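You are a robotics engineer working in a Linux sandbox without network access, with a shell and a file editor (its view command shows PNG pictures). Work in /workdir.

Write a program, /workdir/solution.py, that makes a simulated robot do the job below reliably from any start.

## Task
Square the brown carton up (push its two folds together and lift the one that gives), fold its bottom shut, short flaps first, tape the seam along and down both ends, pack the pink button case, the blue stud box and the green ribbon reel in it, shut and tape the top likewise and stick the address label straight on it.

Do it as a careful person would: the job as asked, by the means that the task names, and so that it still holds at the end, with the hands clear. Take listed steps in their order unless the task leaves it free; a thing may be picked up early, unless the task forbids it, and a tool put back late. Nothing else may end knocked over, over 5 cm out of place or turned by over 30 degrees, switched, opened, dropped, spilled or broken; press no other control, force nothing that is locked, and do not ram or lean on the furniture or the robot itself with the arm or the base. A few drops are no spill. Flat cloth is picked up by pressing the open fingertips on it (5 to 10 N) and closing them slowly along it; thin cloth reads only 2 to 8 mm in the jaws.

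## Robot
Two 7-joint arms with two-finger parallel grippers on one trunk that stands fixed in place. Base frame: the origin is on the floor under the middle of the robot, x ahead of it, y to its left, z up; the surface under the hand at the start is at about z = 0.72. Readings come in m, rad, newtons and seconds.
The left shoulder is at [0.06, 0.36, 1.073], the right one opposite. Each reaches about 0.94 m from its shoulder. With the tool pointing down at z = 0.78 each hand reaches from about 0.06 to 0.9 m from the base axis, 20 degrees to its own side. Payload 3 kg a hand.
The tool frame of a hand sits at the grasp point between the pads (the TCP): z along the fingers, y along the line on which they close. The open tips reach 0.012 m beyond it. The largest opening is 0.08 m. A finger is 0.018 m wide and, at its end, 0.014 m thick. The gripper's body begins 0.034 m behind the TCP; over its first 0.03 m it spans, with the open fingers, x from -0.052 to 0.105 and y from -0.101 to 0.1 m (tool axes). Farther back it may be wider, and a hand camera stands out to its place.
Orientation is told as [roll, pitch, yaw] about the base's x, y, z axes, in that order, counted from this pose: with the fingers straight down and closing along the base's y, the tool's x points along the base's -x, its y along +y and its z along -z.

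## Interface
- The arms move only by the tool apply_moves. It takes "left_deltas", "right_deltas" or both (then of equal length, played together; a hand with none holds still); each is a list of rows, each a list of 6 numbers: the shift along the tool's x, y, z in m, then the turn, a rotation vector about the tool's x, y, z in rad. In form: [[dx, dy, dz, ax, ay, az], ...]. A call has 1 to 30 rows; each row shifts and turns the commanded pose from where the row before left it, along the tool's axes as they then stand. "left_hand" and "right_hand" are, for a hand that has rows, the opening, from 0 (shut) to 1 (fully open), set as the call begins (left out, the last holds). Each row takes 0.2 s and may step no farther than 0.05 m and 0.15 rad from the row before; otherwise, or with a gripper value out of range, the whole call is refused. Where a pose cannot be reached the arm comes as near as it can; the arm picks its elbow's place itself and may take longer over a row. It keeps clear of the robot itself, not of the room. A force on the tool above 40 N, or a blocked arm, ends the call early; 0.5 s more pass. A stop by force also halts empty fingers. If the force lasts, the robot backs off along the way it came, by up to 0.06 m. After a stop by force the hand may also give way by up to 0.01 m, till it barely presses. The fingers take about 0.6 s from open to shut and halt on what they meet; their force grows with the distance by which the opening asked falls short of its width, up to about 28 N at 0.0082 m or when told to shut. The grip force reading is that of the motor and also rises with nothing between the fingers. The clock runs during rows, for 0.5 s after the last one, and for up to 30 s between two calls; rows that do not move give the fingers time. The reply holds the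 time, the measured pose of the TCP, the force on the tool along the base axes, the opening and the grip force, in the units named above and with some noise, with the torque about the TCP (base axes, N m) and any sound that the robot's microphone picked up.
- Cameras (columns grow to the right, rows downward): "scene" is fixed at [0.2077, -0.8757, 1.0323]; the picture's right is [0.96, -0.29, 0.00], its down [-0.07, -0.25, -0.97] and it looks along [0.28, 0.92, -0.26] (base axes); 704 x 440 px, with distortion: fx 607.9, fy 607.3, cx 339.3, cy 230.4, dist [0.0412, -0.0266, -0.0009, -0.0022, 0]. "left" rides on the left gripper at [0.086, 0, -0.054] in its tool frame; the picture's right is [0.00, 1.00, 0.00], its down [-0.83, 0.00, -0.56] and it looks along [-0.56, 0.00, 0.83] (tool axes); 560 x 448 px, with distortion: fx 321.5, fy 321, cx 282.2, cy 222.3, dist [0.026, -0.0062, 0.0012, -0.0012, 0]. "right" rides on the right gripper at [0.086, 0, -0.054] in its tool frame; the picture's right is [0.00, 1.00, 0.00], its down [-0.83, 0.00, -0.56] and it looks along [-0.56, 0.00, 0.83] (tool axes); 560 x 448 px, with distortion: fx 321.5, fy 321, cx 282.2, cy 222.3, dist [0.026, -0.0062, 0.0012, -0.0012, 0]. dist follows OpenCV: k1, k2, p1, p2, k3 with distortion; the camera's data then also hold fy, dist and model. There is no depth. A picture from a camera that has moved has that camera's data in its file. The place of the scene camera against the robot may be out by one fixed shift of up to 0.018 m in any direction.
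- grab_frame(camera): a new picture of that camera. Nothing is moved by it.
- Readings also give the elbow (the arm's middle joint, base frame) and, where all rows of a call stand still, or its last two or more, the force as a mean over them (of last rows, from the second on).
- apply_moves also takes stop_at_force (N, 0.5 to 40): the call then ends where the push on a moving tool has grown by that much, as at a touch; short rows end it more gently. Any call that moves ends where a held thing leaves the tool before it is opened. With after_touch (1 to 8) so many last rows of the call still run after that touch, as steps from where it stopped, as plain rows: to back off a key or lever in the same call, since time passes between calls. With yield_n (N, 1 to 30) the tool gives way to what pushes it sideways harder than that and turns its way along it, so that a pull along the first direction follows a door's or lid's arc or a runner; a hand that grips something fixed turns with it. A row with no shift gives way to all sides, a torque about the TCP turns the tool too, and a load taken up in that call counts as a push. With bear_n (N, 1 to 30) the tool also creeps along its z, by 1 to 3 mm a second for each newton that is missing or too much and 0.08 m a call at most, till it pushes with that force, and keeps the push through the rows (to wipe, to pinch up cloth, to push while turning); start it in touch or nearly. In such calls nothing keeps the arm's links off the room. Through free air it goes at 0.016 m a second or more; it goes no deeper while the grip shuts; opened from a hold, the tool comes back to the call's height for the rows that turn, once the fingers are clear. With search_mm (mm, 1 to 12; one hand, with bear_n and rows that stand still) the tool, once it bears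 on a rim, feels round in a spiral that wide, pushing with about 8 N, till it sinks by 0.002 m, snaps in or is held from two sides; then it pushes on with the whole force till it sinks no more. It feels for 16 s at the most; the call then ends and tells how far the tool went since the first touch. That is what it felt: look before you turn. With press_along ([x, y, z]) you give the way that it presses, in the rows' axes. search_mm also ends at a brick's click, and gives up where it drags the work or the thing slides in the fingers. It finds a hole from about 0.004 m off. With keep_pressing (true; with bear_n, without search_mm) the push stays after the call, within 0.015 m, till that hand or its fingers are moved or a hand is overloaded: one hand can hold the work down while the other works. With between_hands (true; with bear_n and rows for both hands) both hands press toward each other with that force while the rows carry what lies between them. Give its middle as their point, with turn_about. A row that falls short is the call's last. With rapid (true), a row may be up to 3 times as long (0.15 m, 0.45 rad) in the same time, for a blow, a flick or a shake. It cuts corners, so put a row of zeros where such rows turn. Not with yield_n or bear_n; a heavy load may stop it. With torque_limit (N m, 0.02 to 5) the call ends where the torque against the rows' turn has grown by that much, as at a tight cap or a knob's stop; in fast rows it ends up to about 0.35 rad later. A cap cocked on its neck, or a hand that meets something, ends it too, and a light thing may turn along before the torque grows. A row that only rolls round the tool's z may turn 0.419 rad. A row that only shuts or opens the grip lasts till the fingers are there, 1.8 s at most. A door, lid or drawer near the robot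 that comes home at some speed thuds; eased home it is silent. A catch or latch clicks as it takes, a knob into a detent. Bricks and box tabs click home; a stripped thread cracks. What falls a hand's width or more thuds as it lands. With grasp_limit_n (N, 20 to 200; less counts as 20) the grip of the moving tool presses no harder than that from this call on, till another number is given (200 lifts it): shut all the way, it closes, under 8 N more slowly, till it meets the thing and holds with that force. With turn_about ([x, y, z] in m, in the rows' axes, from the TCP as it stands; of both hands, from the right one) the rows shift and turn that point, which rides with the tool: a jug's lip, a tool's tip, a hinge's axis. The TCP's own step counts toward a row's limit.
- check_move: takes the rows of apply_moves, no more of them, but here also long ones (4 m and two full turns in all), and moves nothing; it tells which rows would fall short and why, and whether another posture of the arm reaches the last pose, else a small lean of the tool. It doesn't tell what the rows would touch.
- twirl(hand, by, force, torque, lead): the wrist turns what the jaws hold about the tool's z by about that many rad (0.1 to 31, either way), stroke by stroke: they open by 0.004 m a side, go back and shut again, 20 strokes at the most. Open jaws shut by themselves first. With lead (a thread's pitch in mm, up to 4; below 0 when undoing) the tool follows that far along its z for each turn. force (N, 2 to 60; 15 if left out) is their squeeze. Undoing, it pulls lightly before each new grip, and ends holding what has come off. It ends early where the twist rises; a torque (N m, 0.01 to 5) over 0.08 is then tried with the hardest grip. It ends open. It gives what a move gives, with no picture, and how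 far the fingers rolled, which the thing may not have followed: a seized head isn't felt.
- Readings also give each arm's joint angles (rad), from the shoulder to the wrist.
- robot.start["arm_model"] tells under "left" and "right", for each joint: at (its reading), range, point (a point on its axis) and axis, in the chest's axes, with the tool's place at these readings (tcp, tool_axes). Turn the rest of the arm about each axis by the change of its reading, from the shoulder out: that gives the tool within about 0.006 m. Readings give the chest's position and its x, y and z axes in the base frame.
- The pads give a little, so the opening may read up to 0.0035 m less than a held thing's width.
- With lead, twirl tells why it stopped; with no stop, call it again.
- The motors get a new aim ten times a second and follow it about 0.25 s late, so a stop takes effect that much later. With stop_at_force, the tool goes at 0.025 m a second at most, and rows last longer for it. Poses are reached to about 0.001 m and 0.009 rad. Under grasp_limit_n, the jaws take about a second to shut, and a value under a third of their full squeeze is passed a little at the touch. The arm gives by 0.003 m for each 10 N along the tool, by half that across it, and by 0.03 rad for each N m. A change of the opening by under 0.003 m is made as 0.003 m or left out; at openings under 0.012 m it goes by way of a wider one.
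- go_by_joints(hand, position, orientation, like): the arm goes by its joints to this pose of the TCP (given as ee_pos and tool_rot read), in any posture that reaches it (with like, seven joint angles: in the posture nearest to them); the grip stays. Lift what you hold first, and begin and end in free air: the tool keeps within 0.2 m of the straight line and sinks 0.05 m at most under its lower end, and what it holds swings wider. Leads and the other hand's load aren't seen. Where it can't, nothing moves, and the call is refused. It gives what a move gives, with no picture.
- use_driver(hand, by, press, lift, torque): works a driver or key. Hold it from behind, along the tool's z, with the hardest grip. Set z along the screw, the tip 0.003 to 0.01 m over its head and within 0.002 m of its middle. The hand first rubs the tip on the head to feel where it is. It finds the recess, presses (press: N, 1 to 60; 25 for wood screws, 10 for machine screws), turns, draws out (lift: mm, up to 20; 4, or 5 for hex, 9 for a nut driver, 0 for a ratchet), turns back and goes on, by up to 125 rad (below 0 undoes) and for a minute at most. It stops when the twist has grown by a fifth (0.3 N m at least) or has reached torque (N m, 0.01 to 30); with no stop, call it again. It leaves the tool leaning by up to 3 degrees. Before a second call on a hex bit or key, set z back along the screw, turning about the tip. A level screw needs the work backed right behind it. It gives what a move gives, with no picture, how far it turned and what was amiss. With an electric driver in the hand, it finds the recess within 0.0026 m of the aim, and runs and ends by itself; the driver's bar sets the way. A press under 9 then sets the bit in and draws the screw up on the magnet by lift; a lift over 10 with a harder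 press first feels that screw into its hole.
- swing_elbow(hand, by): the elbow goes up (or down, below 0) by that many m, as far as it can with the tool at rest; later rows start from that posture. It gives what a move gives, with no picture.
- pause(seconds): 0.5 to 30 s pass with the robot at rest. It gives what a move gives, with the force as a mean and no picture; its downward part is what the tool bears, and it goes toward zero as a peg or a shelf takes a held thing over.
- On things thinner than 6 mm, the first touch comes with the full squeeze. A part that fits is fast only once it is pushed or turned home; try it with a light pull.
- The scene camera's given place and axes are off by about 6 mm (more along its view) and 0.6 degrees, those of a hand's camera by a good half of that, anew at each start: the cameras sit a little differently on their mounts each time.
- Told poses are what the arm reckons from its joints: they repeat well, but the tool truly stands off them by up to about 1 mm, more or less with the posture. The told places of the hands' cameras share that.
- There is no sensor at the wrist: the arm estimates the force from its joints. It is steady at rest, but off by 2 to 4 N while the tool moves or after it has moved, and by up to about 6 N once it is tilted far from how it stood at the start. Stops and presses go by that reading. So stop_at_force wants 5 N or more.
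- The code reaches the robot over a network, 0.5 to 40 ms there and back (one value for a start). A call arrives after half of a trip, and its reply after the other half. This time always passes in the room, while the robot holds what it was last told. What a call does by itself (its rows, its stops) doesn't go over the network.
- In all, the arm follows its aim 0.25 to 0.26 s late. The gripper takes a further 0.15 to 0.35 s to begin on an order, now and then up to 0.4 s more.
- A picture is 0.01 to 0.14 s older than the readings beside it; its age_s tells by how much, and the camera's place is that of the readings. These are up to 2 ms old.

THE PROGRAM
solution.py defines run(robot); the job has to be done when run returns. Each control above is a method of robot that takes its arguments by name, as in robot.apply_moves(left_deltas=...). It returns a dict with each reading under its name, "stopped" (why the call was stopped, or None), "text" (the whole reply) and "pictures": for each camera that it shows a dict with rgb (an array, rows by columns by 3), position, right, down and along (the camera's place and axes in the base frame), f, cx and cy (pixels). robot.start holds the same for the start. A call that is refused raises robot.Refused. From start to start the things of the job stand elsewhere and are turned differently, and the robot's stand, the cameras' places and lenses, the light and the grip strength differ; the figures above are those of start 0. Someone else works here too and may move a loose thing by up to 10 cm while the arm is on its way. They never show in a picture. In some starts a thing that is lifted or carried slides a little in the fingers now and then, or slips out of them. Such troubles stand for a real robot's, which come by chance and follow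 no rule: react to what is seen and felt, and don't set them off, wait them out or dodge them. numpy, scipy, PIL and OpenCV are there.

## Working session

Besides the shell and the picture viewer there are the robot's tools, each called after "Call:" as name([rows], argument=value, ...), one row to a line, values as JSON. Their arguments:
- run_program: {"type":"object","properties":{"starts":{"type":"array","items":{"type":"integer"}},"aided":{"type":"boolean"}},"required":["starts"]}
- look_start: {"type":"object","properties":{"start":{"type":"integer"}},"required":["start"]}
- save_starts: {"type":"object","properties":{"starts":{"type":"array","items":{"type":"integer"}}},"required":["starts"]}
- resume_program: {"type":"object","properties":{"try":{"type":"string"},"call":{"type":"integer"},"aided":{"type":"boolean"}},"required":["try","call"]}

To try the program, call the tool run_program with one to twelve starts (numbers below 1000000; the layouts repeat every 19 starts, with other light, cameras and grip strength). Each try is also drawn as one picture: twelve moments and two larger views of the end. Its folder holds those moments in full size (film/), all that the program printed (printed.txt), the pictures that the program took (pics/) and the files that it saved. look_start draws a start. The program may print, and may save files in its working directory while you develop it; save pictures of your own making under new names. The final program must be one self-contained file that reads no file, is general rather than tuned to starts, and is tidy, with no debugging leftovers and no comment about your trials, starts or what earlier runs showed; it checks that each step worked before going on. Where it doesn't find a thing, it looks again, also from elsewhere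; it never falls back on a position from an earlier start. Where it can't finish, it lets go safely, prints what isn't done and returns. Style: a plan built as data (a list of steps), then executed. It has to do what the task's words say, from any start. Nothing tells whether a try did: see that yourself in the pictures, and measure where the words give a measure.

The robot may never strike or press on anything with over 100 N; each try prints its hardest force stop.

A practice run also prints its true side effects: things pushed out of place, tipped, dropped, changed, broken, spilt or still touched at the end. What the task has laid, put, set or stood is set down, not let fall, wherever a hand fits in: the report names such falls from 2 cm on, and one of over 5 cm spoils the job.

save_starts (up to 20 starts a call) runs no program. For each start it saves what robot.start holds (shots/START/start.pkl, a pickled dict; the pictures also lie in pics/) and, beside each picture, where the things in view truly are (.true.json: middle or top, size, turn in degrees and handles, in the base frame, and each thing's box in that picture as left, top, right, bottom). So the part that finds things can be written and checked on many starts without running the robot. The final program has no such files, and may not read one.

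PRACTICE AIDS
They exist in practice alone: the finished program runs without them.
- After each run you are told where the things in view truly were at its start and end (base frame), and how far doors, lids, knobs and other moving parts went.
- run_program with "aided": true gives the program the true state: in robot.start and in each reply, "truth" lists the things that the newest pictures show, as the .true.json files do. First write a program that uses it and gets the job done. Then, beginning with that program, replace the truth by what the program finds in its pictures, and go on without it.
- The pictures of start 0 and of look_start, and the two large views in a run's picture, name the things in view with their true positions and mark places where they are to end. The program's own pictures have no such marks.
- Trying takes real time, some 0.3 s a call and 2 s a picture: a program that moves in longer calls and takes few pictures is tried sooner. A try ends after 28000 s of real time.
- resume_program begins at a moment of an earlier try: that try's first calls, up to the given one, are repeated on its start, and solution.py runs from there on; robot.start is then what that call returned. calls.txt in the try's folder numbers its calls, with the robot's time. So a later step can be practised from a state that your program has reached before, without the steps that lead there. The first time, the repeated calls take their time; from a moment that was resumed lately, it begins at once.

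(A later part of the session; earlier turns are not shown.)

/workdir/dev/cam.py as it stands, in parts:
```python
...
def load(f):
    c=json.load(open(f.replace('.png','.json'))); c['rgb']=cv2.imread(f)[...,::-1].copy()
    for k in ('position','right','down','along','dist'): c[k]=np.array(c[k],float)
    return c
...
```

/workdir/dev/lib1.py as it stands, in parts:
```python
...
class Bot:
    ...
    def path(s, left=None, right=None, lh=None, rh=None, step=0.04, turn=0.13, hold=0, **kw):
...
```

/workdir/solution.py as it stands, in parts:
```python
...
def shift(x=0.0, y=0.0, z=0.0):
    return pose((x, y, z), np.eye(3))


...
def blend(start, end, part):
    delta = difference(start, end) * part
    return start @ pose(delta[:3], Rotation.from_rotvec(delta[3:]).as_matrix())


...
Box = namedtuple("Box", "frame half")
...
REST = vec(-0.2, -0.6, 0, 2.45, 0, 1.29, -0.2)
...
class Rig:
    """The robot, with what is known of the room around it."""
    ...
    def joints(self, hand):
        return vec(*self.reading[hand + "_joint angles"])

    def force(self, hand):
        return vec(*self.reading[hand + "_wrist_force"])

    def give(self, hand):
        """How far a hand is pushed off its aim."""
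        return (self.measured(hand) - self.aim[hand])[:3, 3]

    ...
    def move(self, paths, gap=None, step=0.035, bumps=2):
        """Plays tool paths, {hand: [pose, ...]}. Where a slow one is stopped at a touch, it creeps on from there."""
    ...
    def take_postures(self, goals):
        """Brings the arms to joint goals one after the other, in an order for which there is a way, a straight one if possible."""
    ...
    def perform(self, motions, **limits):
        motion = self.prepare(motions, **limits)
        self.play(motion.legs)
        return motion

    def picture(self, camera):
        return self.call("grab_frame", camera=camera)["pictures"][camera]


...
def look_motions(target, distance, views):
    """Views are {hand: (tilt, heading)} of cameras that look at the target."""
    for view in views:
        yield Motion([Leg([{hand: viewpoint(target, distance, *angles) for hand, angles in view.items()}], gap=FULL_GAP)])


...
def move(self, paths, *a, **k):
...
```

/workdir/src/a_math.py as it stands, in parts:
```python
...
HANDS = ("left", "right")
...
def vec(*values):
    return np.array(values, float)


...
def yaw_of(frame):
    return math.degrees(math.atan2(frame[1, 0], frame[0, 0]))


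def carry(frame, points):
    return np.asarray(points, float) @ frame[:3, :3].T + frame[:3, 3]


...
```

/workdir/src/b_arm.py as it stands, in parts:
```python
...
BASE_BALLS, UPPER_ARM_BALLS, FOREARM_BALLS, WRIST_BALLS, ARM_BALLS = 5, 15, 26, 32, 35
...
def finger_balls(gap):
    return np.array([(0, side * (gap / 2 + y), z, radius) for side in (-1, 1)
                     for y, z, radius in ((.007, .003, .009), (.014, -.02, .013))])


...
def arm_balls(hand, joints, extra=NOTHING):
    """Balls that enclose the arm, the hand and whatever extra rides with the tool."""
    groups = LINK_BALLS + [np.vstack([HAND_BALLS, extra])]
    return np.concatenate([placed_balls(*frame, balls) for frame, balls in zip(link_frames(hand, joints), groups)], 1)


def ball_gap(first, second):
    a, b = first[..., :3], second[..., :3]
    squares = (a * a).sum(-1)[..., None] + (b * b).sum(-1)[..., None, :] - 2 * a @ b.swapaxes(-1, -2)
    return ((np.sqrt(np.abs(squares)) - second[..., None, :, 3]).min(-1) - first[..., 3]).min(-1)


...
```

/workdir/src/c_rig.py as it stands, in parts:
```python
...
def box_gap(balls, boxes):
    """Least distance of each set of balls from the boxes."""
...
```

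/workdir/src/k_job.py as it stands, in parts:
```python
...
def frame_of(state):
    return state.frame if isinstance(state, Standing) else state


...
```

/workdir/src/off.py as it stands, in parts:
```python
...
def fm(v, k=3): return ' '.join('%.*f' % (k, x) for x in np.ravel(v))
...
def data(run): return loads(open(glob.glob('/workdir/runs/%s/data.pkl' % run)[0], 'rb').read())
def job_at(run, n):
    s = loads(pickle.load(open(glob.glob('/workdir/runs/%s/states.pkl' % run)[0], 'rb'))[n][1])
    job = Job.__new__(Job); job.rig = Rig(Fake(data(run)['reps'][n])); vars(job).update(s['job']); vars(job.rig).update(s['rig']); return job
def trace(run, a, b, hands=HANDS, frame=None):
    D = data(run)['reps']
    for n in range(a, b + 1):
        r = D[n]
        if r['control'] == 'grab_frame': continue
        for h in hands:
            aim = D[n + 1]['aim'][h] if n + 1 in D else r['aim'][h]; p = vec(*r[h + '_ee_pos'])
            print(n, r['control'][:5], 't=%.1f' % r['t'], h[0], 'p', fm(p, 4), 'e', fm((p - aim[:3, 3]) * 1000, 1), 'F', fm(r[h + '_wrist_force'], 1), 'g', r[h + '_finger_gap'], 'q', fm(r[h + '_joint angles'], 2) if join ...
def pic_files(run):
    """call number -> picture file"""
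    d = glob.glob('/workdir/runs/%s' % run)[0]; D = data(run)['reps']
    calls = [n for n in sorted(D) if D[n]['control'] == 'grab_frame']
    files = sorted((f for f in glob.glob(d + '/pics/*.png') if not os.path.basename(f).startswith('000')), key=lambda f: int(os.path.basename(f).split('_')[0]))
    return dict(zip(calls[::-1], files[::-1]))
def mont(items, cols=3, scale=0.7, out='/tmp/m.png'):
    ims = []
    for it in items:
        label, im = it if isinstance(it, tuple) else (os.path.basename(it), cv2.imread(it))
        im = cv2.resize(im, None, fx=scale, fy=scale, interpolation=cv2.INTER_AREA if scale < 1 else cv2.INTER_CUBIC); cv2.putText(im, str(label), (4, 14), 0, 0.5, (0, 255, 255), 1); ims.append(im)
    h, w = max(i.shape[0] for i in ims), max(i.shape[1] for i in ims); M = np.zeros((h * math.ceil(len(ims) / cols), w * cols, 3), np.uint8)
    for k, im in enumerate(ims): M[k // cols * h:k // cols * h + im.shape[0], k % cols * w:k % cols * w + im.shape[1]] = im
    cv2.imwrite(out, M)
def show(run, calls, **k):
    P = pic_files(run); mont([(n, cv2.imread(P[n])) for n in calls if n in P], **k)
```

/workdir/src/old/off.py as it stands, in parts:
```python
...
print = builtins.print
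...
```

```bash
cd /workdir; cat > /tmp/a.py <<'E'
exec(open('/workdir/src/off.py').read())
run='085_start9'
trace(run,331,342,('left',))
job=job_at(run,330); rig=job.rig; D=data(run)['reps']
print({k:(fm(frame_of(v)[:3,3]),'%.0f'%yaw_of(frame_of(v))) for k,v in job.where.items()})
for n in range(333,342):
    r=D[n]; q=vec(*r['left_joint angles']); b=arm_balls('left',q,finger_balls(0.07))
    out=[]
    for name,boxes in rig.obstacles.items():
        g=box_gap(b[:,BASE_BALLS:,None],boxes)[0]; out.append('%s %.0f b%d'%(name[:7],1000*g.min(),g.argmin()+BASE_BALLS))
    print(n,fm(q,2),out, 'other %.0f'%(1000*ball_gap(b,arm_balls('right',vec(*r['right_joint angles'])))[0]))
    print('   ',fm(b[0,18:35,:3].mean(0)), r['left_elbow'])
show(run,[328,329,330,337,338,339,340])
E
python3 /tmp/a.py; ls runs/085_start9 runs/085_start9/film
```

```text
331 go_by t=573.8 l p 0.4974 -0.0570 0.9692 e -0.1 0.4 0.1 F 0.4 0.5 0.5 g 0.0798 q 
332 go_by t=575.8 l p 0.5771 0.0296 0.8798 e 0.0 0.0 0.1 F -0.7 0.0 0.5 g 0.0798 q 
333 go_by t=577.4 l p 0.5772 0.0292 0.8797 e 0.1 -0.4 -0.0 F -0.7 0.0 0.3 g 0.0798 q 
334 apply t=579.9 l p 0.5769 0.0295 0.7844 e -0.2 -0.1 -0.3 F 0.2 -0.3 0.8 g 0.0698 q 
336 apply t=581.4 l p 0.5775 0.0269 0.7527 e 0.4 -2.7 3.0 F -0.8 -0.3 -0.5 g 0.0698 q 
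337 apply t=583.0 l p 0.5782 0.0275 0.7529 e 1.1 -2.1 3.2 F -1.2 -0.6 0.2 g 0.0498 q 
338 pause t=584.5 l p 0.5782 0.0275 0.7529 e 1.1 -2.1 3.2 F -1.2 -0.6 0.4 g 0.0498 q 
339 apply t=586.6 l p 0.5764 0.0294 0.9001 e -0.7 -0.2 0.4 F 0.8 0.6 -1.2 g 0.0498 q 
340 go_by t=588.6 l p 0.5865 -0.0036 0.9973 e 0.4 -0.3 0.3 F -0.3 0.7 -1.4 g 0.0498 q 
341 go_by t=590.5 l p 0.5842 -0.0259 1.0938 e 0.1 -0.2 -0.6 F 1.5 0.2 -2.3 g 0.0498 q 
342 go_by t=592.2 l p 0.5749 -0.0349 1.1884 e 0.1 0.1 0.6 F 0.3 0.4 -0.3 g 0.0498 q 
{'flat carton': ('0.454 -0.103 0.720', '3'), 'tape gun': ('0.682 -0.518 0.749', '9'), 'label': ('0.703 0.104 0.795', '0'), 'pink button case': ('0.396 0.083 0.735', '-9'), 'blue stud box': ('0.583 0.060 0.736', '79'), 'green ribbon reel': ('0.469 0.142 0.734', '-0'), 'squared carton': ('0.456 -0.129 0.720', '3'), 'carton': ('0.463 -0.193 0.720', '-23'), 'lying carton': ('0.505 -0.187 0.720', '0')}
333 -1.56 -0.92 2.02 1.86 0.73 1.02 1.55 ['stand 150 b10', 'table 148 b58', 'leaflet 169 b35', 'clutter 558 b53', 'carton 29 b54', 'feeder 87 b56', 'blue st 117 b56', 'green r 153 b58', 'gun 352 b53'] other 252
    0.442 0.030 1.120 [0.131, 0.0862, 1.2371]
334 -1.65 -1.06 2.17 1.82 0.86 0.90 1.52 ['stand 158 b10', 'table 53 b58', 'leaflet 116 b35', 'clutter 551 b53', 'carton 16 b54', 'feeder 40 b35', 'blue st 27 b58', 'green r 96 b58', 'gun 328 b53'] other 223
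    0.447 0.023 1.033 [0.1508, 0.0681, 1.187]
335 -1.65 -1.06 2.17 1.82 0.86 0.90 1.52 ['stand 158 b10', 'table 53 b58', 'leaflet 116 b35', 'clutter 551 b53', 'carton 16 b54', 'feeder 40 b35', 'blue st 27 b58', 'green r 96 b58', 'gun 328 b53'] other 223
    0.447 0.023 1.033 [0.1508, 0.0681, 1.187]
336 -1.68 -1.11 2.22 1.79 0.90 0.87 1.52 ['stand 163 b10', 'table 20 b58', 'leaflet 97 b35', 'clutter 549 b53', 'carton 14 b54', 'feeder 25 b35', 'blue st 11 b58', 'green r 84 b41', 'gun 323 b53'] other 216
    0.448 0.021 1.002 [0.1592, 0.064, 1.168]
337 -1.68 -1.11 2.22 1.79 0.90 0.87 1.51 ['stand 163 b10', 'table 20 b58', 'leaflet 97 b35', 'clutter 549 b53', 'carton 14 b54', 'feeder 26 b35', 'blue st 11 b58', 'green r 83 b41', 'gun 323 b53'] other 217
    0.449 0.021 1.002 [0.1599, 0.0642, 1.1679]
338 -1.68 -1.11 2.22 1.79 0.90 0.87 1.51 ['stand 163 b10', 'table 20 b58', 'leaflet 97 b35', 'clutter 549 b53', 'carton 14 b54', 'feeder 26 b35', 'blue st 11 b58', 'green r 84 b41', 'gun 323 b53'] other 217
    0.449 0.021 1.002 [0.1599, 0.0642, 1.1679]
339 -1.54 -0.89 1.99 1.86 0.71 1.05 1.55 ['stand 145 b13', 'table 168 b56', 'leaflet 181 b35', 'clutter 561 b53', 'carton 45 b54', 'feeder 105 b56', 'blue st 137 b56', 'green r 170 b58', 'gun 360 b53'] other 258
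    0.441 0.031 1.138 [0.1269, 0.0912, 1.2452]
340 -1.40 -0.83 1.83 1.83 0.63 1.03 0.72 ['stand 112 b13', 'table 263 b56', 'leaflet 250 b56', 'clutter 575 b35', 'carton 127 b53', 'feeder 209 b58', 'blue st 236 b58', 'green r 269 b58', 'gun 408 b35'] other 245
    0.421 0.012 1.213 [0.095, 0.1021, 1.27]
341 -1.25 -0.77 1.67 1.81 0.55 1.00 -0.10 ['stand 78 b19', 'table 351 b56', 'leaflet 325 b58', 'clutter 599 b35', 'carton 194 b56', 'feeder 306 b58', 'blue st 330 b56', 'green r 372 b53', 'gun 447 b35'] other 205
    0.391 0.004 1.284 [0.066, 0.12, 1.294]
runs/085_start9:
calls.txt
data.pkl
film
film.png
log.txt
pics
printed.txt
solution.py
states.pkl

runs/085_start9/film:
00_0s.png
01_24s.png
02_69s.png
03_92s.png
04_120s.png
05_154s.png
06_219s.png
07_278s.png
08_346s.png
09_430s.png
10_600s.png
11_692s.png
```

View /workdir/runs/085_start9/film.png

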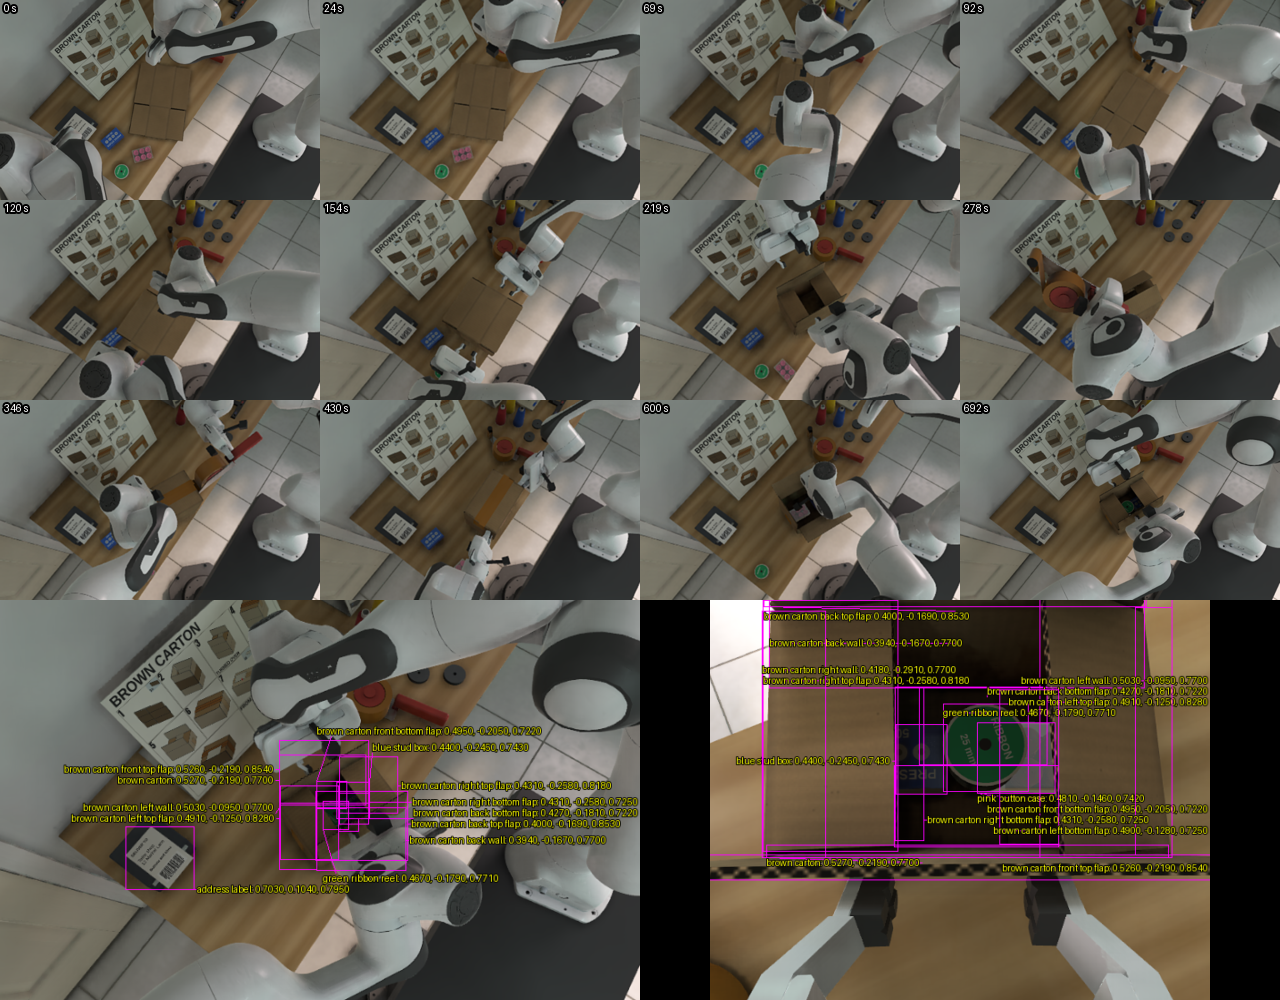

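```bash
cd /workdir; cat runs/085_start9/printed.txt | head -20; sed -n 330,342p runs/085_start9/calls.txt; cat > /tmp/a.py <<'E'
exec(open('/workdir/src/off.py').read())
run='085_start9'
D=data(run)['reps']
for n in (333,334,336,337,339):
    r=D[n]; print(n, r['right_joint angles'], r['right_elbow'], r['right_ee_pos'], r['left_wrist_torque'], r['right_wrist_force'])
q=vec(*D[336]['left_joint angles']); b=arm_balls('left',q,finger_balls(0.07))[0]
for i in range(10,56): print(i, fm(b[i]))
show(run,[329,330,335,343,344,345,346,347,348,349,350,351,352,353,354])
E
python3 /tmp/a.py; cat runs/085_start9/pics/000_scene.json
```

```text
330 571.7 s grab_frame
331 573.8 s go_by_joints
332 575.8 s go_by_joints
333 577.4 s go_by_joints
334 579.9 s apply_moves
335 579.9 s grab_frame
336 581.4 s apply_moves
337 583.0 s apply_moves
338 584.5 s pause
339 586.6 s apply_moves
340 588.6 s go_by_joints
341 590.5 s go_by_joints
342 592.2 s go_by_joints
333 [-0.175, -0.602, -0.021, 2.452, -0.012, 1.286, -0.183] [-0.0491, -0.3431, 1.3801] [0.4227, -0.4338, 1.1468] [-0.07, -0.06, -0.01] [1.2, -0.3, 0.9]
334 [-0.173, -0.6, -0.021, 2.452, -0.014, 1.286, -0.187] [-0.0491, -0.3431, 1.3801] [0.4227, -0.4329, 1.1466] [-0.12, -0.14, 0.03] [1.0, -0.4, 1.0]
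336 [-0.173, -0.6, -0.021, 2.452, -0.014, 1.286, -0.187] [-0.0491, -0.3431, 1.3801] [0.4222, -0.4328, 1.1468] [0.14, -0.07, 0.06] [1.2, -0.6, 1.1]
337 [-0.173, -0.6, -0.021, 2.452, -0.014, 1.286, -0.185] [-0.0491, -0.3431, 1.3801] [0.4224, -0.4329, 1.1467] [0.1, -0.04, 0.03] [0.9, -0.7, 0.9]
339 [-0.173, -0.6, -0.021, 2.452, -0.014, 1.286, -0.187] [-0.0491, -0.3431, 1.3801] [0.4228, -0.433, 1.1465] [-0.04, -0.01, -0.06] [1.1, -1.0, 0.7]
10 0.085 0.132 1.186 0.055
11 0.081 0.167 1.168 0.058
12 0.137 0.115 1.197 0.055
13 0.193 0.088 1.211 0.053
14 0.170 0.072 1.182 0.053
15 0.148 0.055 1.153 0.053
16 0.125 0.039 1.124 0.053
17 0.181 0.016 1.137 0.055
18 0.264 -0.009 1.128 0.058
19 0.229 -0.010 1.156 0.055
20 0.310 -0.008 1.091 0.056
21 0.347 0.032 1.074 0.050
22 0.349 -0.006 1.060 0.055
23 0.387 0.043 1.045 0.052
24 0.420 0.059 1.023 0.050
25 0.453 0.069 1.000 0.050
26 0.488 0.042 0.963 0.050
27 0.492 0.075 0.970 0.052
28 0.482 -0.002 0.953 0.050
29 0.526 -0.011 0.969 0.050
30 0.567 -0.024 1.004 0.056
31 0.569 -0.012 0.945 0.050
32 0.572 0.001 0.881 0.046
33 0.581 0.050 0.884 0.028
34 0.585 0.068 0.885 0.022
35 0.657 0.001 0.805 0.021
36 0.630 0.006 0.805 0.021
37 0.602 0.011 0.805 0.021
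38 0.575 0.016 0.805 0.021
39 0.548 0.021 0.805 0.021
40 0.521 0.027 0.805 0.021
41 0.494 0.032 0.805 0.021
42 0.645 -0.002 0.831 0.030
43 0.610 0.004 0.830 0.030
44 0.574 0.011 0.830 0.030
45 0.539 0.018 0.830 0.030
46 0.503 0.025 0.830 0.030
47 0.586 0.050 0.818 0.017
48 0.585 0.047 0.833 0.017
49 0.578 0.051 0.818 0.017
50 0.577 0.048 0.833 0.017
51 0.569 -0.069 0.804 0.015
52 0.549 -0.065 0.804 0.015
53 0.566 -0.084 0.788 0.015
54 0.547 -0.080 0.788 0.015
55 0.563 -0.045 0.834 0.016
{"position": [0.3449, 0.0776, 1.6937], "right": [-0.8208, -0.5711, 0.0], "down": [-0.5417, 0.7786, -0.3168], "along": [0.1809, -0.26, -0.9485], "f": 489.8, "cx": 339.3, "cy": 230.4, "fy": 489.4, "dist": [0.0412, -0.0266, -0.0009, -0.0022, 0], "model": "radial", "age_s": 0.088}
```

View /tmp/m.png

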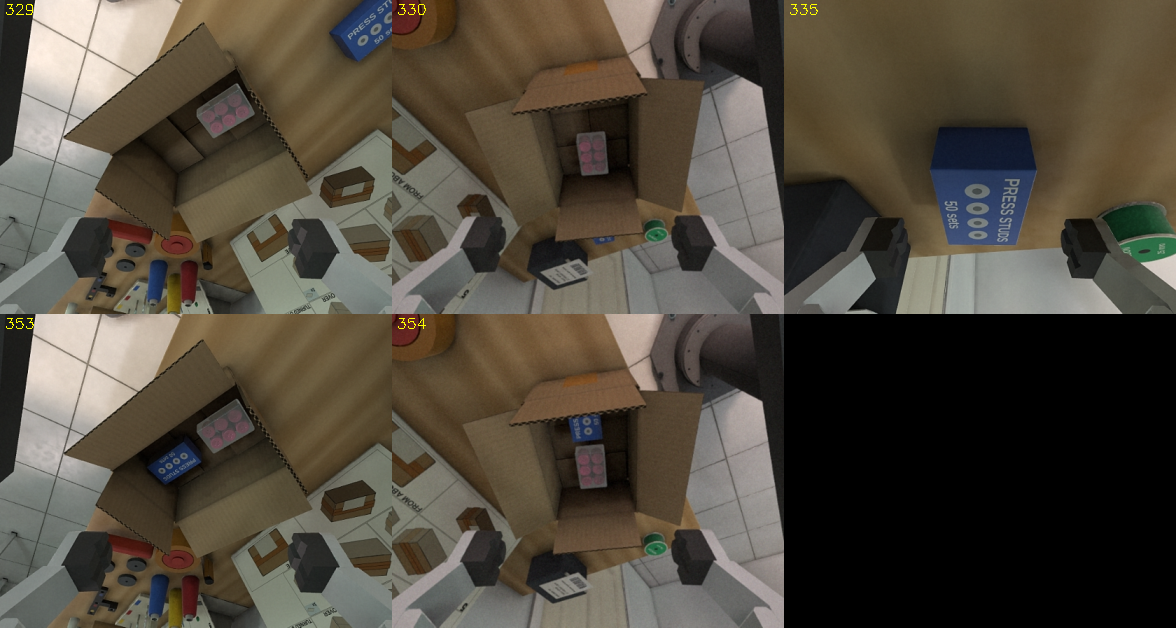

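```bash
cd /workdir; cat > /tmp/a.py <<'E'
exec(open('/workdir/src/off.py').read())
rows=[]
for f in sorted(glob.glob('/workdir/runs/08[2-5]*/data.pkl')):
    run=f.split('/')[-2]; D=data(run)['reps']
    for n,r in D.items():
        if r['control']=='grab_frame': continue
        for h in HANDS:
            b=arm_balls(h,vec(*r[h+'_joint angles']))[0]
            d=np.linalg.norm(b[:,:3]-(0,0,1.073),axis=1)-b[:,3]
            aim=D[n+1]['aim'][h] if n+1 in D else r['aim'][h]
            rows.append((d.min(),run,n,h,d.argmin(),fm(b[d.argmin()]),fm((vec(*r[h+'_ee_pos'])-aim[:3,3])*1000,1),fm(r[h+'_joint angles'],2)))
rows.sort()
for r in rows[:25]: print('%.3f'%r[0],*r[1:])
E
python3 /tmp/a.py; python3 - <<'E'
import cv2,glob
fs=sorted(glob.glob('/workdir/shots/*/pics/000_scene.png'))+sorted(glob.glob('/workdir/start0/pics/000_scene.png'))
print(len(fs))
import json
for f in fs:
    j=json.load(open(f[:-3]+'json')); print(f.split('/')[-3], j['position'], j['along'])
E
```

```text
0.019 085_start16 264 left 28 0.046 -0.045 1.098 0.050 -0.0 -0.3 -0.5 0.24 0.92 1.49 2.42 -1.38 1.46 0.51
0.021 085_start9 366 left 16 0.053 0.031 1.115 0.053 0.9 -0.9 4.7 -1.44 -1.15 2.15 1.59 1.10 1.04 1.53
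0.022 085_start9 367 left 16 0.053 0.031 1.116 0.053 1.3 -0.9 6.5 -1.44 -1.15 2.14 1.59 1.10 1.04 1.53
0.022 085_start9 368 left 16 0.053 0.031 1.116 0.053 1.3 -0.9 6.4 -1.44 -1.15 2.14 1.59 1.10 1.04 1.53
0.029 085_start1 343 left 16 0.004 0.041 1.144 0.053 1.0 0.1 4.3 -1.29 -1.06 2.16 1.78 1.09 0.96 -1.50
0.030 085_start1 344 left 16 0.004 0.041 1.145 0.053 1.4 -0.0 6.6 -1.29 -1.06 2.15 1.78 1.09 0.96 -1.50
0.030 085_start1 345 left 16 0.004 0.041 1.145 0.053 1.4 -0.0 6.6 -1.29 -1.06 2.15 1.78 1.09 0.96 -1.50
0.030 085_start9 365 left 16 0.047 0.034 1.133 0.053 0.2 0.0 0.1 -1.40 -1.10 2.08 1.62 1.07 1.09 1.53
0.032 085_start16 187 left 28 0.018 -0.037 1.145 0.050 0.2 -0.3 -0.3 0.01 -0.42 1.58 2.42 -0.44 1.21 -0.08
0.039 085_start1 367 left 16 0.003 0.043 1.154 0.053 1.0 -0.8 4.2 -1.28 -1.03 2.13 1.89 1.13 0.93 1.53
0.040 085_start9 117 left 16 -0.015 0.046 1.152 0.053 0.7 -0.0 0.1 -1.03 -1.22 1.27 1.80 1.16 1.75 -0.84
0.040 085_start9 345 left 16 0.065 0.033 1.130 0.053 1.0 -0.0 4.8 -1.52 -1.09 2.30 1.49 0.91 0.98 -1.45
0.040 085_start9 118 left 16 -0.015 0.046 1.152 0.053 0.2 -0.0 0.3 -1.03 -1.22 1.27 1.81 1.16 1.75 -0.84
0.040 085_start9 119 left 16 -0.015 0.046 1.152 0.053 0.1 -0.7 0.2 -1.03 -1.22 1.27 1.81 1.16 1.75 -0.84
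0.040 085_start9 120 left 16 -0.015 0.046 1.152 0.053 0.6 -0.3 0.1 -1.03 -1.22 1.27 1.81 1.16 1.75 -0.84
0.040 085_start9 121 left 16 -0.015 0.046 1.152 0.053 0.3 -0.4 0.2 -1.03 -1.22 1.27 1.81 1.16 1.75 -0.84
0.041 085_start9 122 left 16 -0.015 0.047 1.153 0.053 0.5 -0.4 0.2 -1.03 -1.21 1.27 1.81 1.16 1.75 -0.84
0.041 085_start9 346 left 16 0.066 0.033 1.131 0.053 1.3 -0.2 6.4 -1.52 -1.09 2.30 1.49 0.91 0.99 -1.45
0.041 085_start9 347 left 16 0.066 0.033 1.131 0.053 1.3 -0.2 6.4 -1.52 -1.09 2.30 1.49 0.91 0.99 -1.45
0.041 085_start1 368 left 16 0.003 0.043 1.156 0.053 1.0 -0.9 6.7 -1.27 -1.03 2.13 1.89 1.13 0.93 1.53
0.041 085_start1 369 left 16 0.003 0.043 1.156 0.053 1.0 -0.9 6.7 -1.27 -1.03 2.13 1.89 1.13 0.93 1.53
0.046 085_start16 318 left 16 -0.009 0.047 1.159 0.053 0.7 -0.7 5.5 -1.23 -1.02 2.12 1.93 1.14 0.93 1.59
0.047 085_start16 319 left 16 -0.009 0.047 1.161 0.053 1.1 -0.4 7.7 -1.23 -1.01 2.12 1.93 1.14 0.93 1.59
0.047 085_start16 320 left 16 -0.009 0.047 1.161 0.053 1.1 -0.4 7.6 -1.23 -1.01 2.12 1.93 1.14 0.93 1.59
0.049 085_start9 321 left 16 0.065 0.036 1.144 0.053 0.7 -0.8 4.4 -1.50 -1.05 2.24 1.65 0.99 0.95 1.53
20
0 [0.2077, -0.8757, 1.0323] [0.2818, 0.9245, -0.2568]
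1 [0.2987, 0.071, 1.6815] [0.1698, -0.2054, -0.9638]
10 [0.2572, 0.0038, 1.7218] [0.207, -0.2657, -0.9416]
11 [0.3044, 0.1224, 1.6896] [0.2308, -0.3085, -0.9228]
12 [0.2233, -0.015, 1.6497] [0.3614, -0.1866, -0.9135]
13 [0.2688, -0.0943, 1.6638] [0.3054, -0.0496, -0.9509]
14 [0.1857, 0.6045, 1.3041] [0.2807, -0.7743, -0.5672]
15 [0.2046, -0.1168, 1.7006] [0.2153, -0.1091, -0.9704]
16 [0.1549, -0.1022, 1.6773] [0.2572, 0.0186, -0.9662]
17 [0.0818, -0.1329, 1.6537] [0.3231, 0.039, -0.9456]
18 [0.2077, -0.0617, 1.6681] [0.2198, -0.1222, -0.9679]
2 [0.1582, -0.1853, 1.6833] [0.3358, 0.0962, -0.937]
3 [0.1353, -0.1164, 1.6436] [0.2899, -0.0436, -0.9561]
4 [0.2641, 0.1955, 1.6547] [0.2197, -0.2984, -0.9288]
5 [0.2465, -0.16, 1.7221] [0.2151, -0.0744, -0.9737]
6 [0.2491, -0.0195, 1.6934] [0.1687, -0.0264, -0.9853]
7 [0.2164, 0.0445, 1.6651] [0.372, -0.1203, -0.9204]
8 [0.0583, 0.6912, 1.3146] [0.5027, -0.6833, -0.5296]
9 [0.3449, 0.0776, 1.6937] [0.1809, -0.26, -0.9485]
start0 [0.2077, -0.8757, 1.0323] [0.2818, 0.9245, -0.2568]
```

```bash
cd /workdir; cat > /tmp/a.py <<'E'
exec(open('/workdir/src/off.py').read())
rows=[]
for f in sorted(glob.glob('/workdir/runs/08[2-5]*/data.pkl')):
    run=f.split('/')[-2]; D=data(run)['reps']
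    for n,r in D.items():
        if r['control']!='apply_moves' or n+1 not in D: continue
        for h in HANDS:
            e=(vec(*r[h+'_ee_pos'])-D[n+1]['aim'][h][:3,3])*1000; F=vec(*r[h+'_wrist_force'])
            if np.linalg.norm(e)>2.5 and np.linalg.norm(F)<1.3*np.linalg.norm(e):
                b=arm_balls(h,vec(*r[h+'_joint angles']))[0]
                print(run,n,h,'e',fm(e,1),'F',fm(F,1),'q',fm(r[h+'_joint angles'],2),'elb',r[h+'_elbow'])
E
python3 /tmp/a.py | head -50;  python3 - <<'E'
exec(open('/workdir/src/off.py').read())
trace('085_start9',344,348,('left',)); trace('085_start9',365,369,('left',)); trace('085_start1',342,346,('left',))
E
```

```text
083_start12 52 left e 1.2 -1.3 3.8 F -0.4 -1.8 5.0 q 0.76 0.73 0.07 1.94 -0.10 0.46 -0.61 elb [0.2532, 0.168, 1.2532]
085_start1 151 left e 0.6 -0.1 2.5 F 0.2 0.3 3.1 q -0.29 1.40 1.49 2.35 -2.33 1.55 1.80 elb [0.383, 0.3721, 1.122]
085_start1 283 left e 1.2 0.1 5.9 F 0.0 0.2 0.8 q -0.17 1.02 1.08 1.88 -0.68 0.57 -0.78 elb [0.3577, 0.3371, 1.2051]
085_start1 323 left e 0.3 -0.7 6.5 F 0.2 0.0 3.1 q -1.28 -0.99 2.13 1.94 1.12 0.90 1.49 elb [0.046, 0.0629, 1.209]
085_start1 344 left e 1.4 -0.0 6.6 F 1.1 -1.6 2.5 q -1.29 -1.06 2.15 1.78 1.09 0.96 -1.50 elb [0.0419, 0.0551, 1.1891]
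085_start1 368 left e 1.0 -0.9 6.7 F 0.8 -0.2 1.2 q -1.27 -1.03 2.13 1.89 1.13 0.93 1.53 elb [0.0409, 0.059, 1.1989]
085_start16 278 left e 0.2 -1.3 6.2 F 0.8 0.5 0.3 q -0.28 1.41 1.36 1.84 -1.26 0.84 -0.42 elb [0.3851, 0.3701, 1.1079]
085_start16 319 left e 1.1 -0.4 7.7 F 0.6 -0.3 1.5 q -1.23 -1.01 2.12 1.93 1.14 0.93 1.59 elb [0.029, 0.0629, 1.2041]
085_start16 345 left e 0.8 -1.0 7.6 F 0.5 -0.2 2.6 q 0.11 1.18 1.10 1.74 -1.22 1.07 -0.17 elb [0.3559, 0.252, 1.16]
085_start16 369 left e 1.1 -1.4 7.8 F 0.4 0.8 2.7 q -0.07 1.24 1.20 1.86 -1.34 1.13 -3.30 elb [0.3729, 0.3041, 1.1461]
085_start9 281 left e 1.1 0.2 5.3 F 0.4 0.1 1.7 q 0.02 1.16 1.06 1.52 -0.61 0.76 -0.96 elb [0.364, 0.2819, 1.1621]
085_start9 322 left e 0.4 -0.8 6.4 F -1.0 1.0 2.4 q -1.50 -1.05 2.24 1.65 0.99 0.95 1.53 elb [0.103, 0.0569, 1.1859]
085_start9 336 left e 0.4 -2.7 3.0 F -0.8 -0.3 -0.5 q -1.68 -1.11 2.22 1.79 0.90 0.87 1.52 elb [0.1592, 0.064, 1.168]
085_start9 337 left e 1.1 -2.1 3.2 F -1.2 -0.6 0.2 q -1.68 -1.11 2.22 1.79 0.90 0.87 1.51 elb [0.1599, 0.0642, 1.1679]
085_start9 346 left e 1.3 -0.2 6.4 F -0.8 0.3 1.6 q -1.52 -1.09 2.30 1.49 0.91 0.99 -1.45 elb [0.107, 0.0521, 1.1711]
085_start9 367 left e 1.3 -0.9 6.5 F -0.8 1.1 1.4 q -1.44 -1.15 2.14 1.59 1.10 1.04 1.53 elb [0.0881, 0.0471, 1.1619]
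344 apply t=597.0 l p 0.4552 -0.2101 0.8318 e -0.4 0.4 -0.2 F 1.1 0.0 -1.1 g 0.0498 q 
345 apply t=599.8 l p 0.4519 -0.2216 0.7928 e 1.0 -0.0 4.8 F -0.5 2.3 8.1 g 0.0498 q 
346 apply t=601.5 l p 0.4522 -0.2218 0.7944 e 1.3 -0.2 6.4 F -0.8 0.3 1.6 g 0.0617 q 
347 pause t=603.0 l p 0.4522 -0.2218 0.7944 e 1.3 -0.2 6.4 F -0.7 0.2 1.8 g 0.0617 q 
348 apply t=605.7 l p 0.4506 -0.2213 0.9519 e -0.3 0.3 -0.1 F -0.1 1.6 -0.6 g 0.0617 q 
365 apply t=630.7 l p 0.4711 -0.1781 0.8321 e 0.2 0.0 0.1 F 0.3 0.2 -0.5 g 0.055 q 
366 apply t=633.2 l p 0.4710 -0.1809 0.7927 e 0.9 -0.9 4.7 F -0.6 0.3 8.5 g 0.055 q 
367 apply t=635.1 l p 0.4714 -0.1809 0.7945 e 1.3 -0.9 6.5 F -0.8 1.1 1.4 g 0.068 q 
368 pause t=636.6 l p 0.4714 -0.1809 0.7944 e 1.3 -0.9 6.4 F -1.0 1.3 2.5 g 0.068 q 
369 apply t=639.3 l p 0.4702 -0.1798 0.9515 e 0.1 0.2 -0.5 F 0.3 1.2 0.7 g 0.068 q 
342 apply t=607.1 l p 0.4111 -0.1630 0.8322 e 0.3 0.2 0.2 F 1.1 -1.0 -0.3 g 0.0496 q 
343 apply t=609.8 l p 0.4080 -0.1745 0.7923 e 1.0 0.1 4.3 F 1.8 -0.4 8.7 g 0.0496 q 
344 apply t=612.2 l p 0.4084 -0.1746 0.7946 e 1.4 -0.0 6.6 F 1.1 -1.6 2.5 g 0.0615 q 
345 pause t=613.8 l p 0.4084 -0.1746 0.7946 e 1.4 -0.0 6.6 F 1.2 -1.7 2.4 g 0.0615 q 
346 apply t=616.5 l p 0.4067 -0.1747 0.9517 e -0.3 -0.1 -0.3 F -0.3 -0.6 -0.5 g 0.0615 q 
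```

```bash
cd /workdir; cat dev/cam.py; cat > /tmp/a.py <<'E'
exec(open('/workdir/src/off.py').read())
trace('085_start1',280,285,('left',))
import json
def load(f):
    j=json.load(open(f[:-3]+'json')); j['bgr']=cv2.imread(f); return j
def proj(c,P):
    R=np.array([c['right'],c['down'],c['along']]); K=np.array([[c['f'],0,c['cx']],[0,c['fy'],c['cy']],[0,0,1]])
    return cv2.projectPoints((np.array(P)-c['position'])@R.T,np.zeros(3),np.zeros(3),K,np.array(c['dist'],float))[0][:,0]
def draw(c,box,col=(0,255,0)):
    C=np.array(list(itertools.product((-1,1),repeat=3)))
    for a,b in itertools.combinations(C,2):
        if (a!=b).sum()==1:
            P=carry(box.frame,np.linspace(a,b,20)*box.half); ok=(P-c['position'])@c['along']>0.03
            if ok.sum()>1: cv2.polylines(c['bgr'],[np.clip(proj(c,P[ok]),-2000,2000).astype(np.int32)],False,col,1)
run='085_start9'; job=job_at(run,330); P=pic_files(run); ims=[]
for n in list(P)[::-1][:3]+[330,335,354]:
    c=load(P[n])
    for b in job.rig.obstacles['feeder']: draw(c,b)
    ims.append((n,c['bgr']))
mont(ims,scale=1)
E
python3 /tmp/a.py
```

```text
import json, cv2, numpy as np
def load(f):
    c=json.load(open(f.replace('.png','.json'))); c['rgb']=cv2.imread(f)[...,::-1].copy()
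    for k in ('position','right','down','along','dist'): c[k]=np.array(c[k],float)
    return c
def project(c,P):
    d=np.asarray(P,float)-c['position']
    z=d@c['along']; x=d@c['right']/z; y=d@c['down']/z
    k1,k2,p1,p2,k3=c['dist']; r2=x*x+y*y; s=1+r2*(k1+r2*(k2+r2*k3))
    return np.stack([c['f']*(x*s+2*p1*x*y+p2*(r2+2*x*x))+c['cx'],c['fy']*(y*s+p1*(r2+2*y*y)+2*p2*x*y)+c['cy']],-1)
def ray(c,uv):
    K=np.array([[c['f'],0,c['cx']],[0,c['fy'],c['cy']],[0,0,1]])
    q=cv2.undistortPoints(np.asarray(uv,float).reshape(-1,1,2),K,c['dist']).reshape(-1,2)
    return q[:,:1]*c['right']+q[:,1:]*c['down']+c['along']
def onz(c,uv,z):
    r=ray(c,uv); return c['position']+r*((z-c['position'][2])/r[:,2:])
def tri(cs,uvs):
    A=np.zeros((3,3));b=np.zeros(3)
    for c,uv in zip(cs,uvs):
        r=ray(c,uv)[0]; r/=np.linalg.norm(r); M=np.eye(3)-np.outer(r,r); A+=M; b+=M@c['position']
    return np.linalg.solve(A,b)
def rect(c,o,u,v,w,h,res,grid=0.01):
    U,W=np.meshgrid(np.arange(int(w/res))*res,np.arange(int(h/res))*res)
    P=np.array(o)+U[...,None]*np.array(u)+W[...,None]*np.array(v)
    m=project(c,P).astype(np.float32)
    im=cv2.remap(c['rgb'][...,::-1].copy(),m[...,0],m[...,1],cv2.INTER_CUBIC)
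    if grid:
        g=int(round(grid/res)); im[::g,::3]=(0,255,255); im[::3,::g]=(0,255,255)
    return im
280 pause t=496.2 l p 0.3903 -0.1387 0.8655 e 0.3 0.3 0.3 F -1.0 1.1 -1.6 g 0.0031 q 0.41 0.70 0.70 2.38 -2.73 1.58 1.10
281 apply t=501.4 l p 0.4848 -0.1618 0.8929 e -1.1 -0.1 0.2 F -0.4 0.1 -0.1 g 0.0031 q 
282 apply t=503.0 l p 0.4869 -0.1617 0.8805 e 1.0 0.0 5.7 F -0.6 0.9 11.6 g 0.0031 q 
283 apply t=504.9 l p 0.4871 -0.1616 0.8806 e 1.2 0.1 5.9 F 0.0 0.2 0.8 g 0.0303 q 
284 pause t=506.5 l p 0.4871 -0.1616 0.8806 e 1.2 0.1 5.9 F 0.0 0.1 0.8 g 0.0303 q 
285 apply t=507.8 l p 0.4989 -0.1236 0.9424 e 0.1 0.3 0.4 F -0.3 0.7 0.7 g 0.0303 q 
```

View /tmp/m.png

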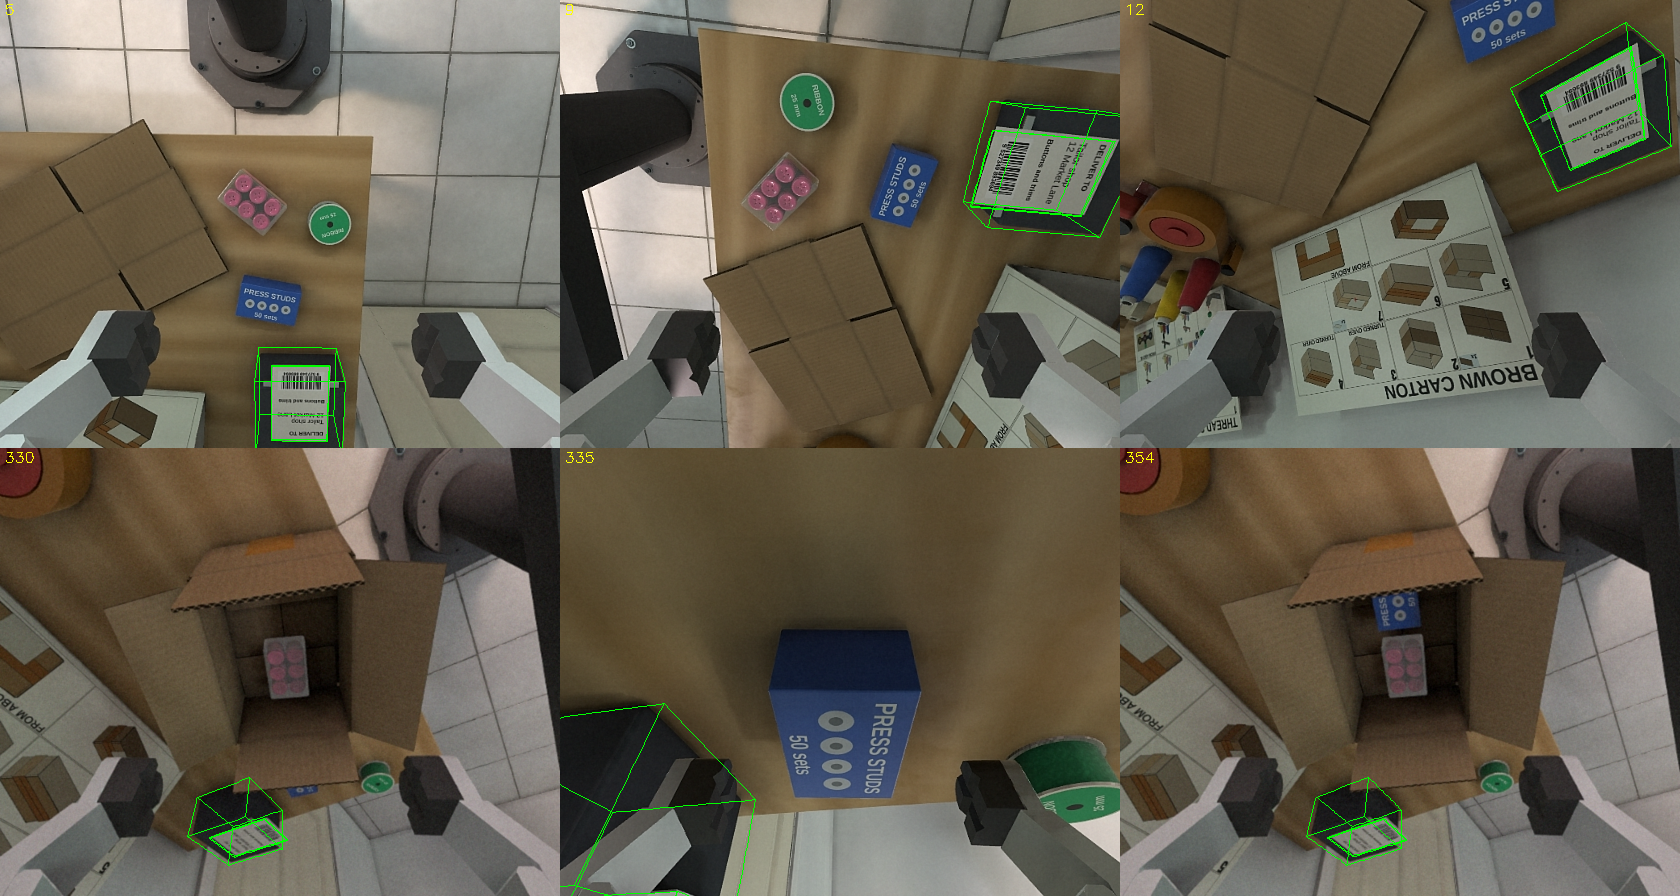

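```bash
cd /workdir; cat > /tmp/a.py <<'E'
exec(open('/workdir/src/off.py').read())
sys.path.insert(0,'/workdir/dev'); import cam
P=pic_files('085_start9')
c=cam.load(P[5]); print(cam.onz(c,[(260,45)],0.02))
c=cam.load(P[9]); print(cam.onz(c,[(115,125)],0.02))
mont(['/workdir/shots/0/pics/000_scene.png','/workdir/shots/8/pics/000_scene.png','/workdir/shots/14/pics/000_scene.png','/workdir/runs/085_start9/film/10_600s.png'],cols=2,scale=1)
E
python3 /tmp/a.py
```

```text
[[0.0263 0.0056 0.02  ]]
[[-0.0206 -0.0253  0.02  ]]
```

View /tmp/m.png

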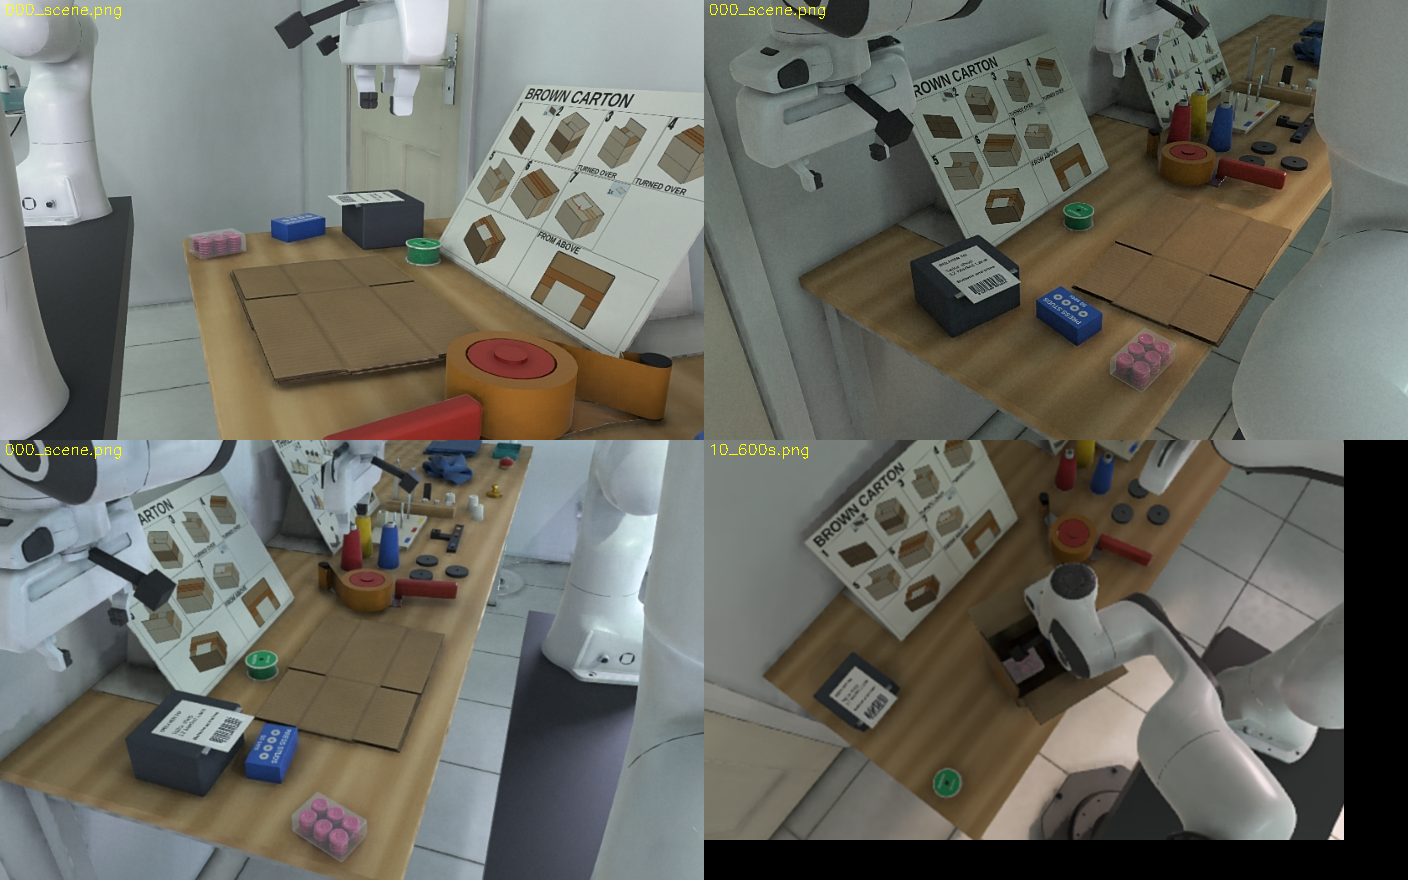

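```bash
cd /workdir; python3 - <<'E'
exec(open('/workdir/src/off.py').read())
D=data('085_start9')['reps']
open('/workdir/solution.py','w').write(''.join(open(f).read() for f in sorted(glob.glob('/workdir/src/[a-w]_*.py')))+f'''
def run(robot):
    rig=Rig(robot)
    rig.obstacles['unknown'] = [Box(shift(0.7, 0, 0.6), vec(0.5, 1.2, 0.2))]
    rig.take_postures(dict(left=vec(*{D[333]['left_joint angles']}), right=REST))
    A=np.array({D[335]['aim']['left'].tolist()}); B=np.array({D[337]['aim']['left'].tolist()})
    rig.move(dict(left=[A]),0.07)
    for part in (0.4,0.6,0.8,0.9,1.0):
        rig.move(dict(left=[blend(A,B,part)]),0.07,0.008)
        print(part,np.round(rig.give('left')*1000,1),rig.force('left'),rig.joints('left'))
    rig.picture('scene')
    for target,d,t,y in (((0.55,0.0,0.85),0.4,70,90),((0.3,0.03,1.08),0.42,80,100),((0.6,0.02,0.8),0.3,50,70)):
        try:
            rig.perform(look_motions(target,d,[dict(right=(t,y))]),keep=('left',)); rig.picture('right')
        except Trouble as e: print(e)
''')
E
```

```text
(no output)
```

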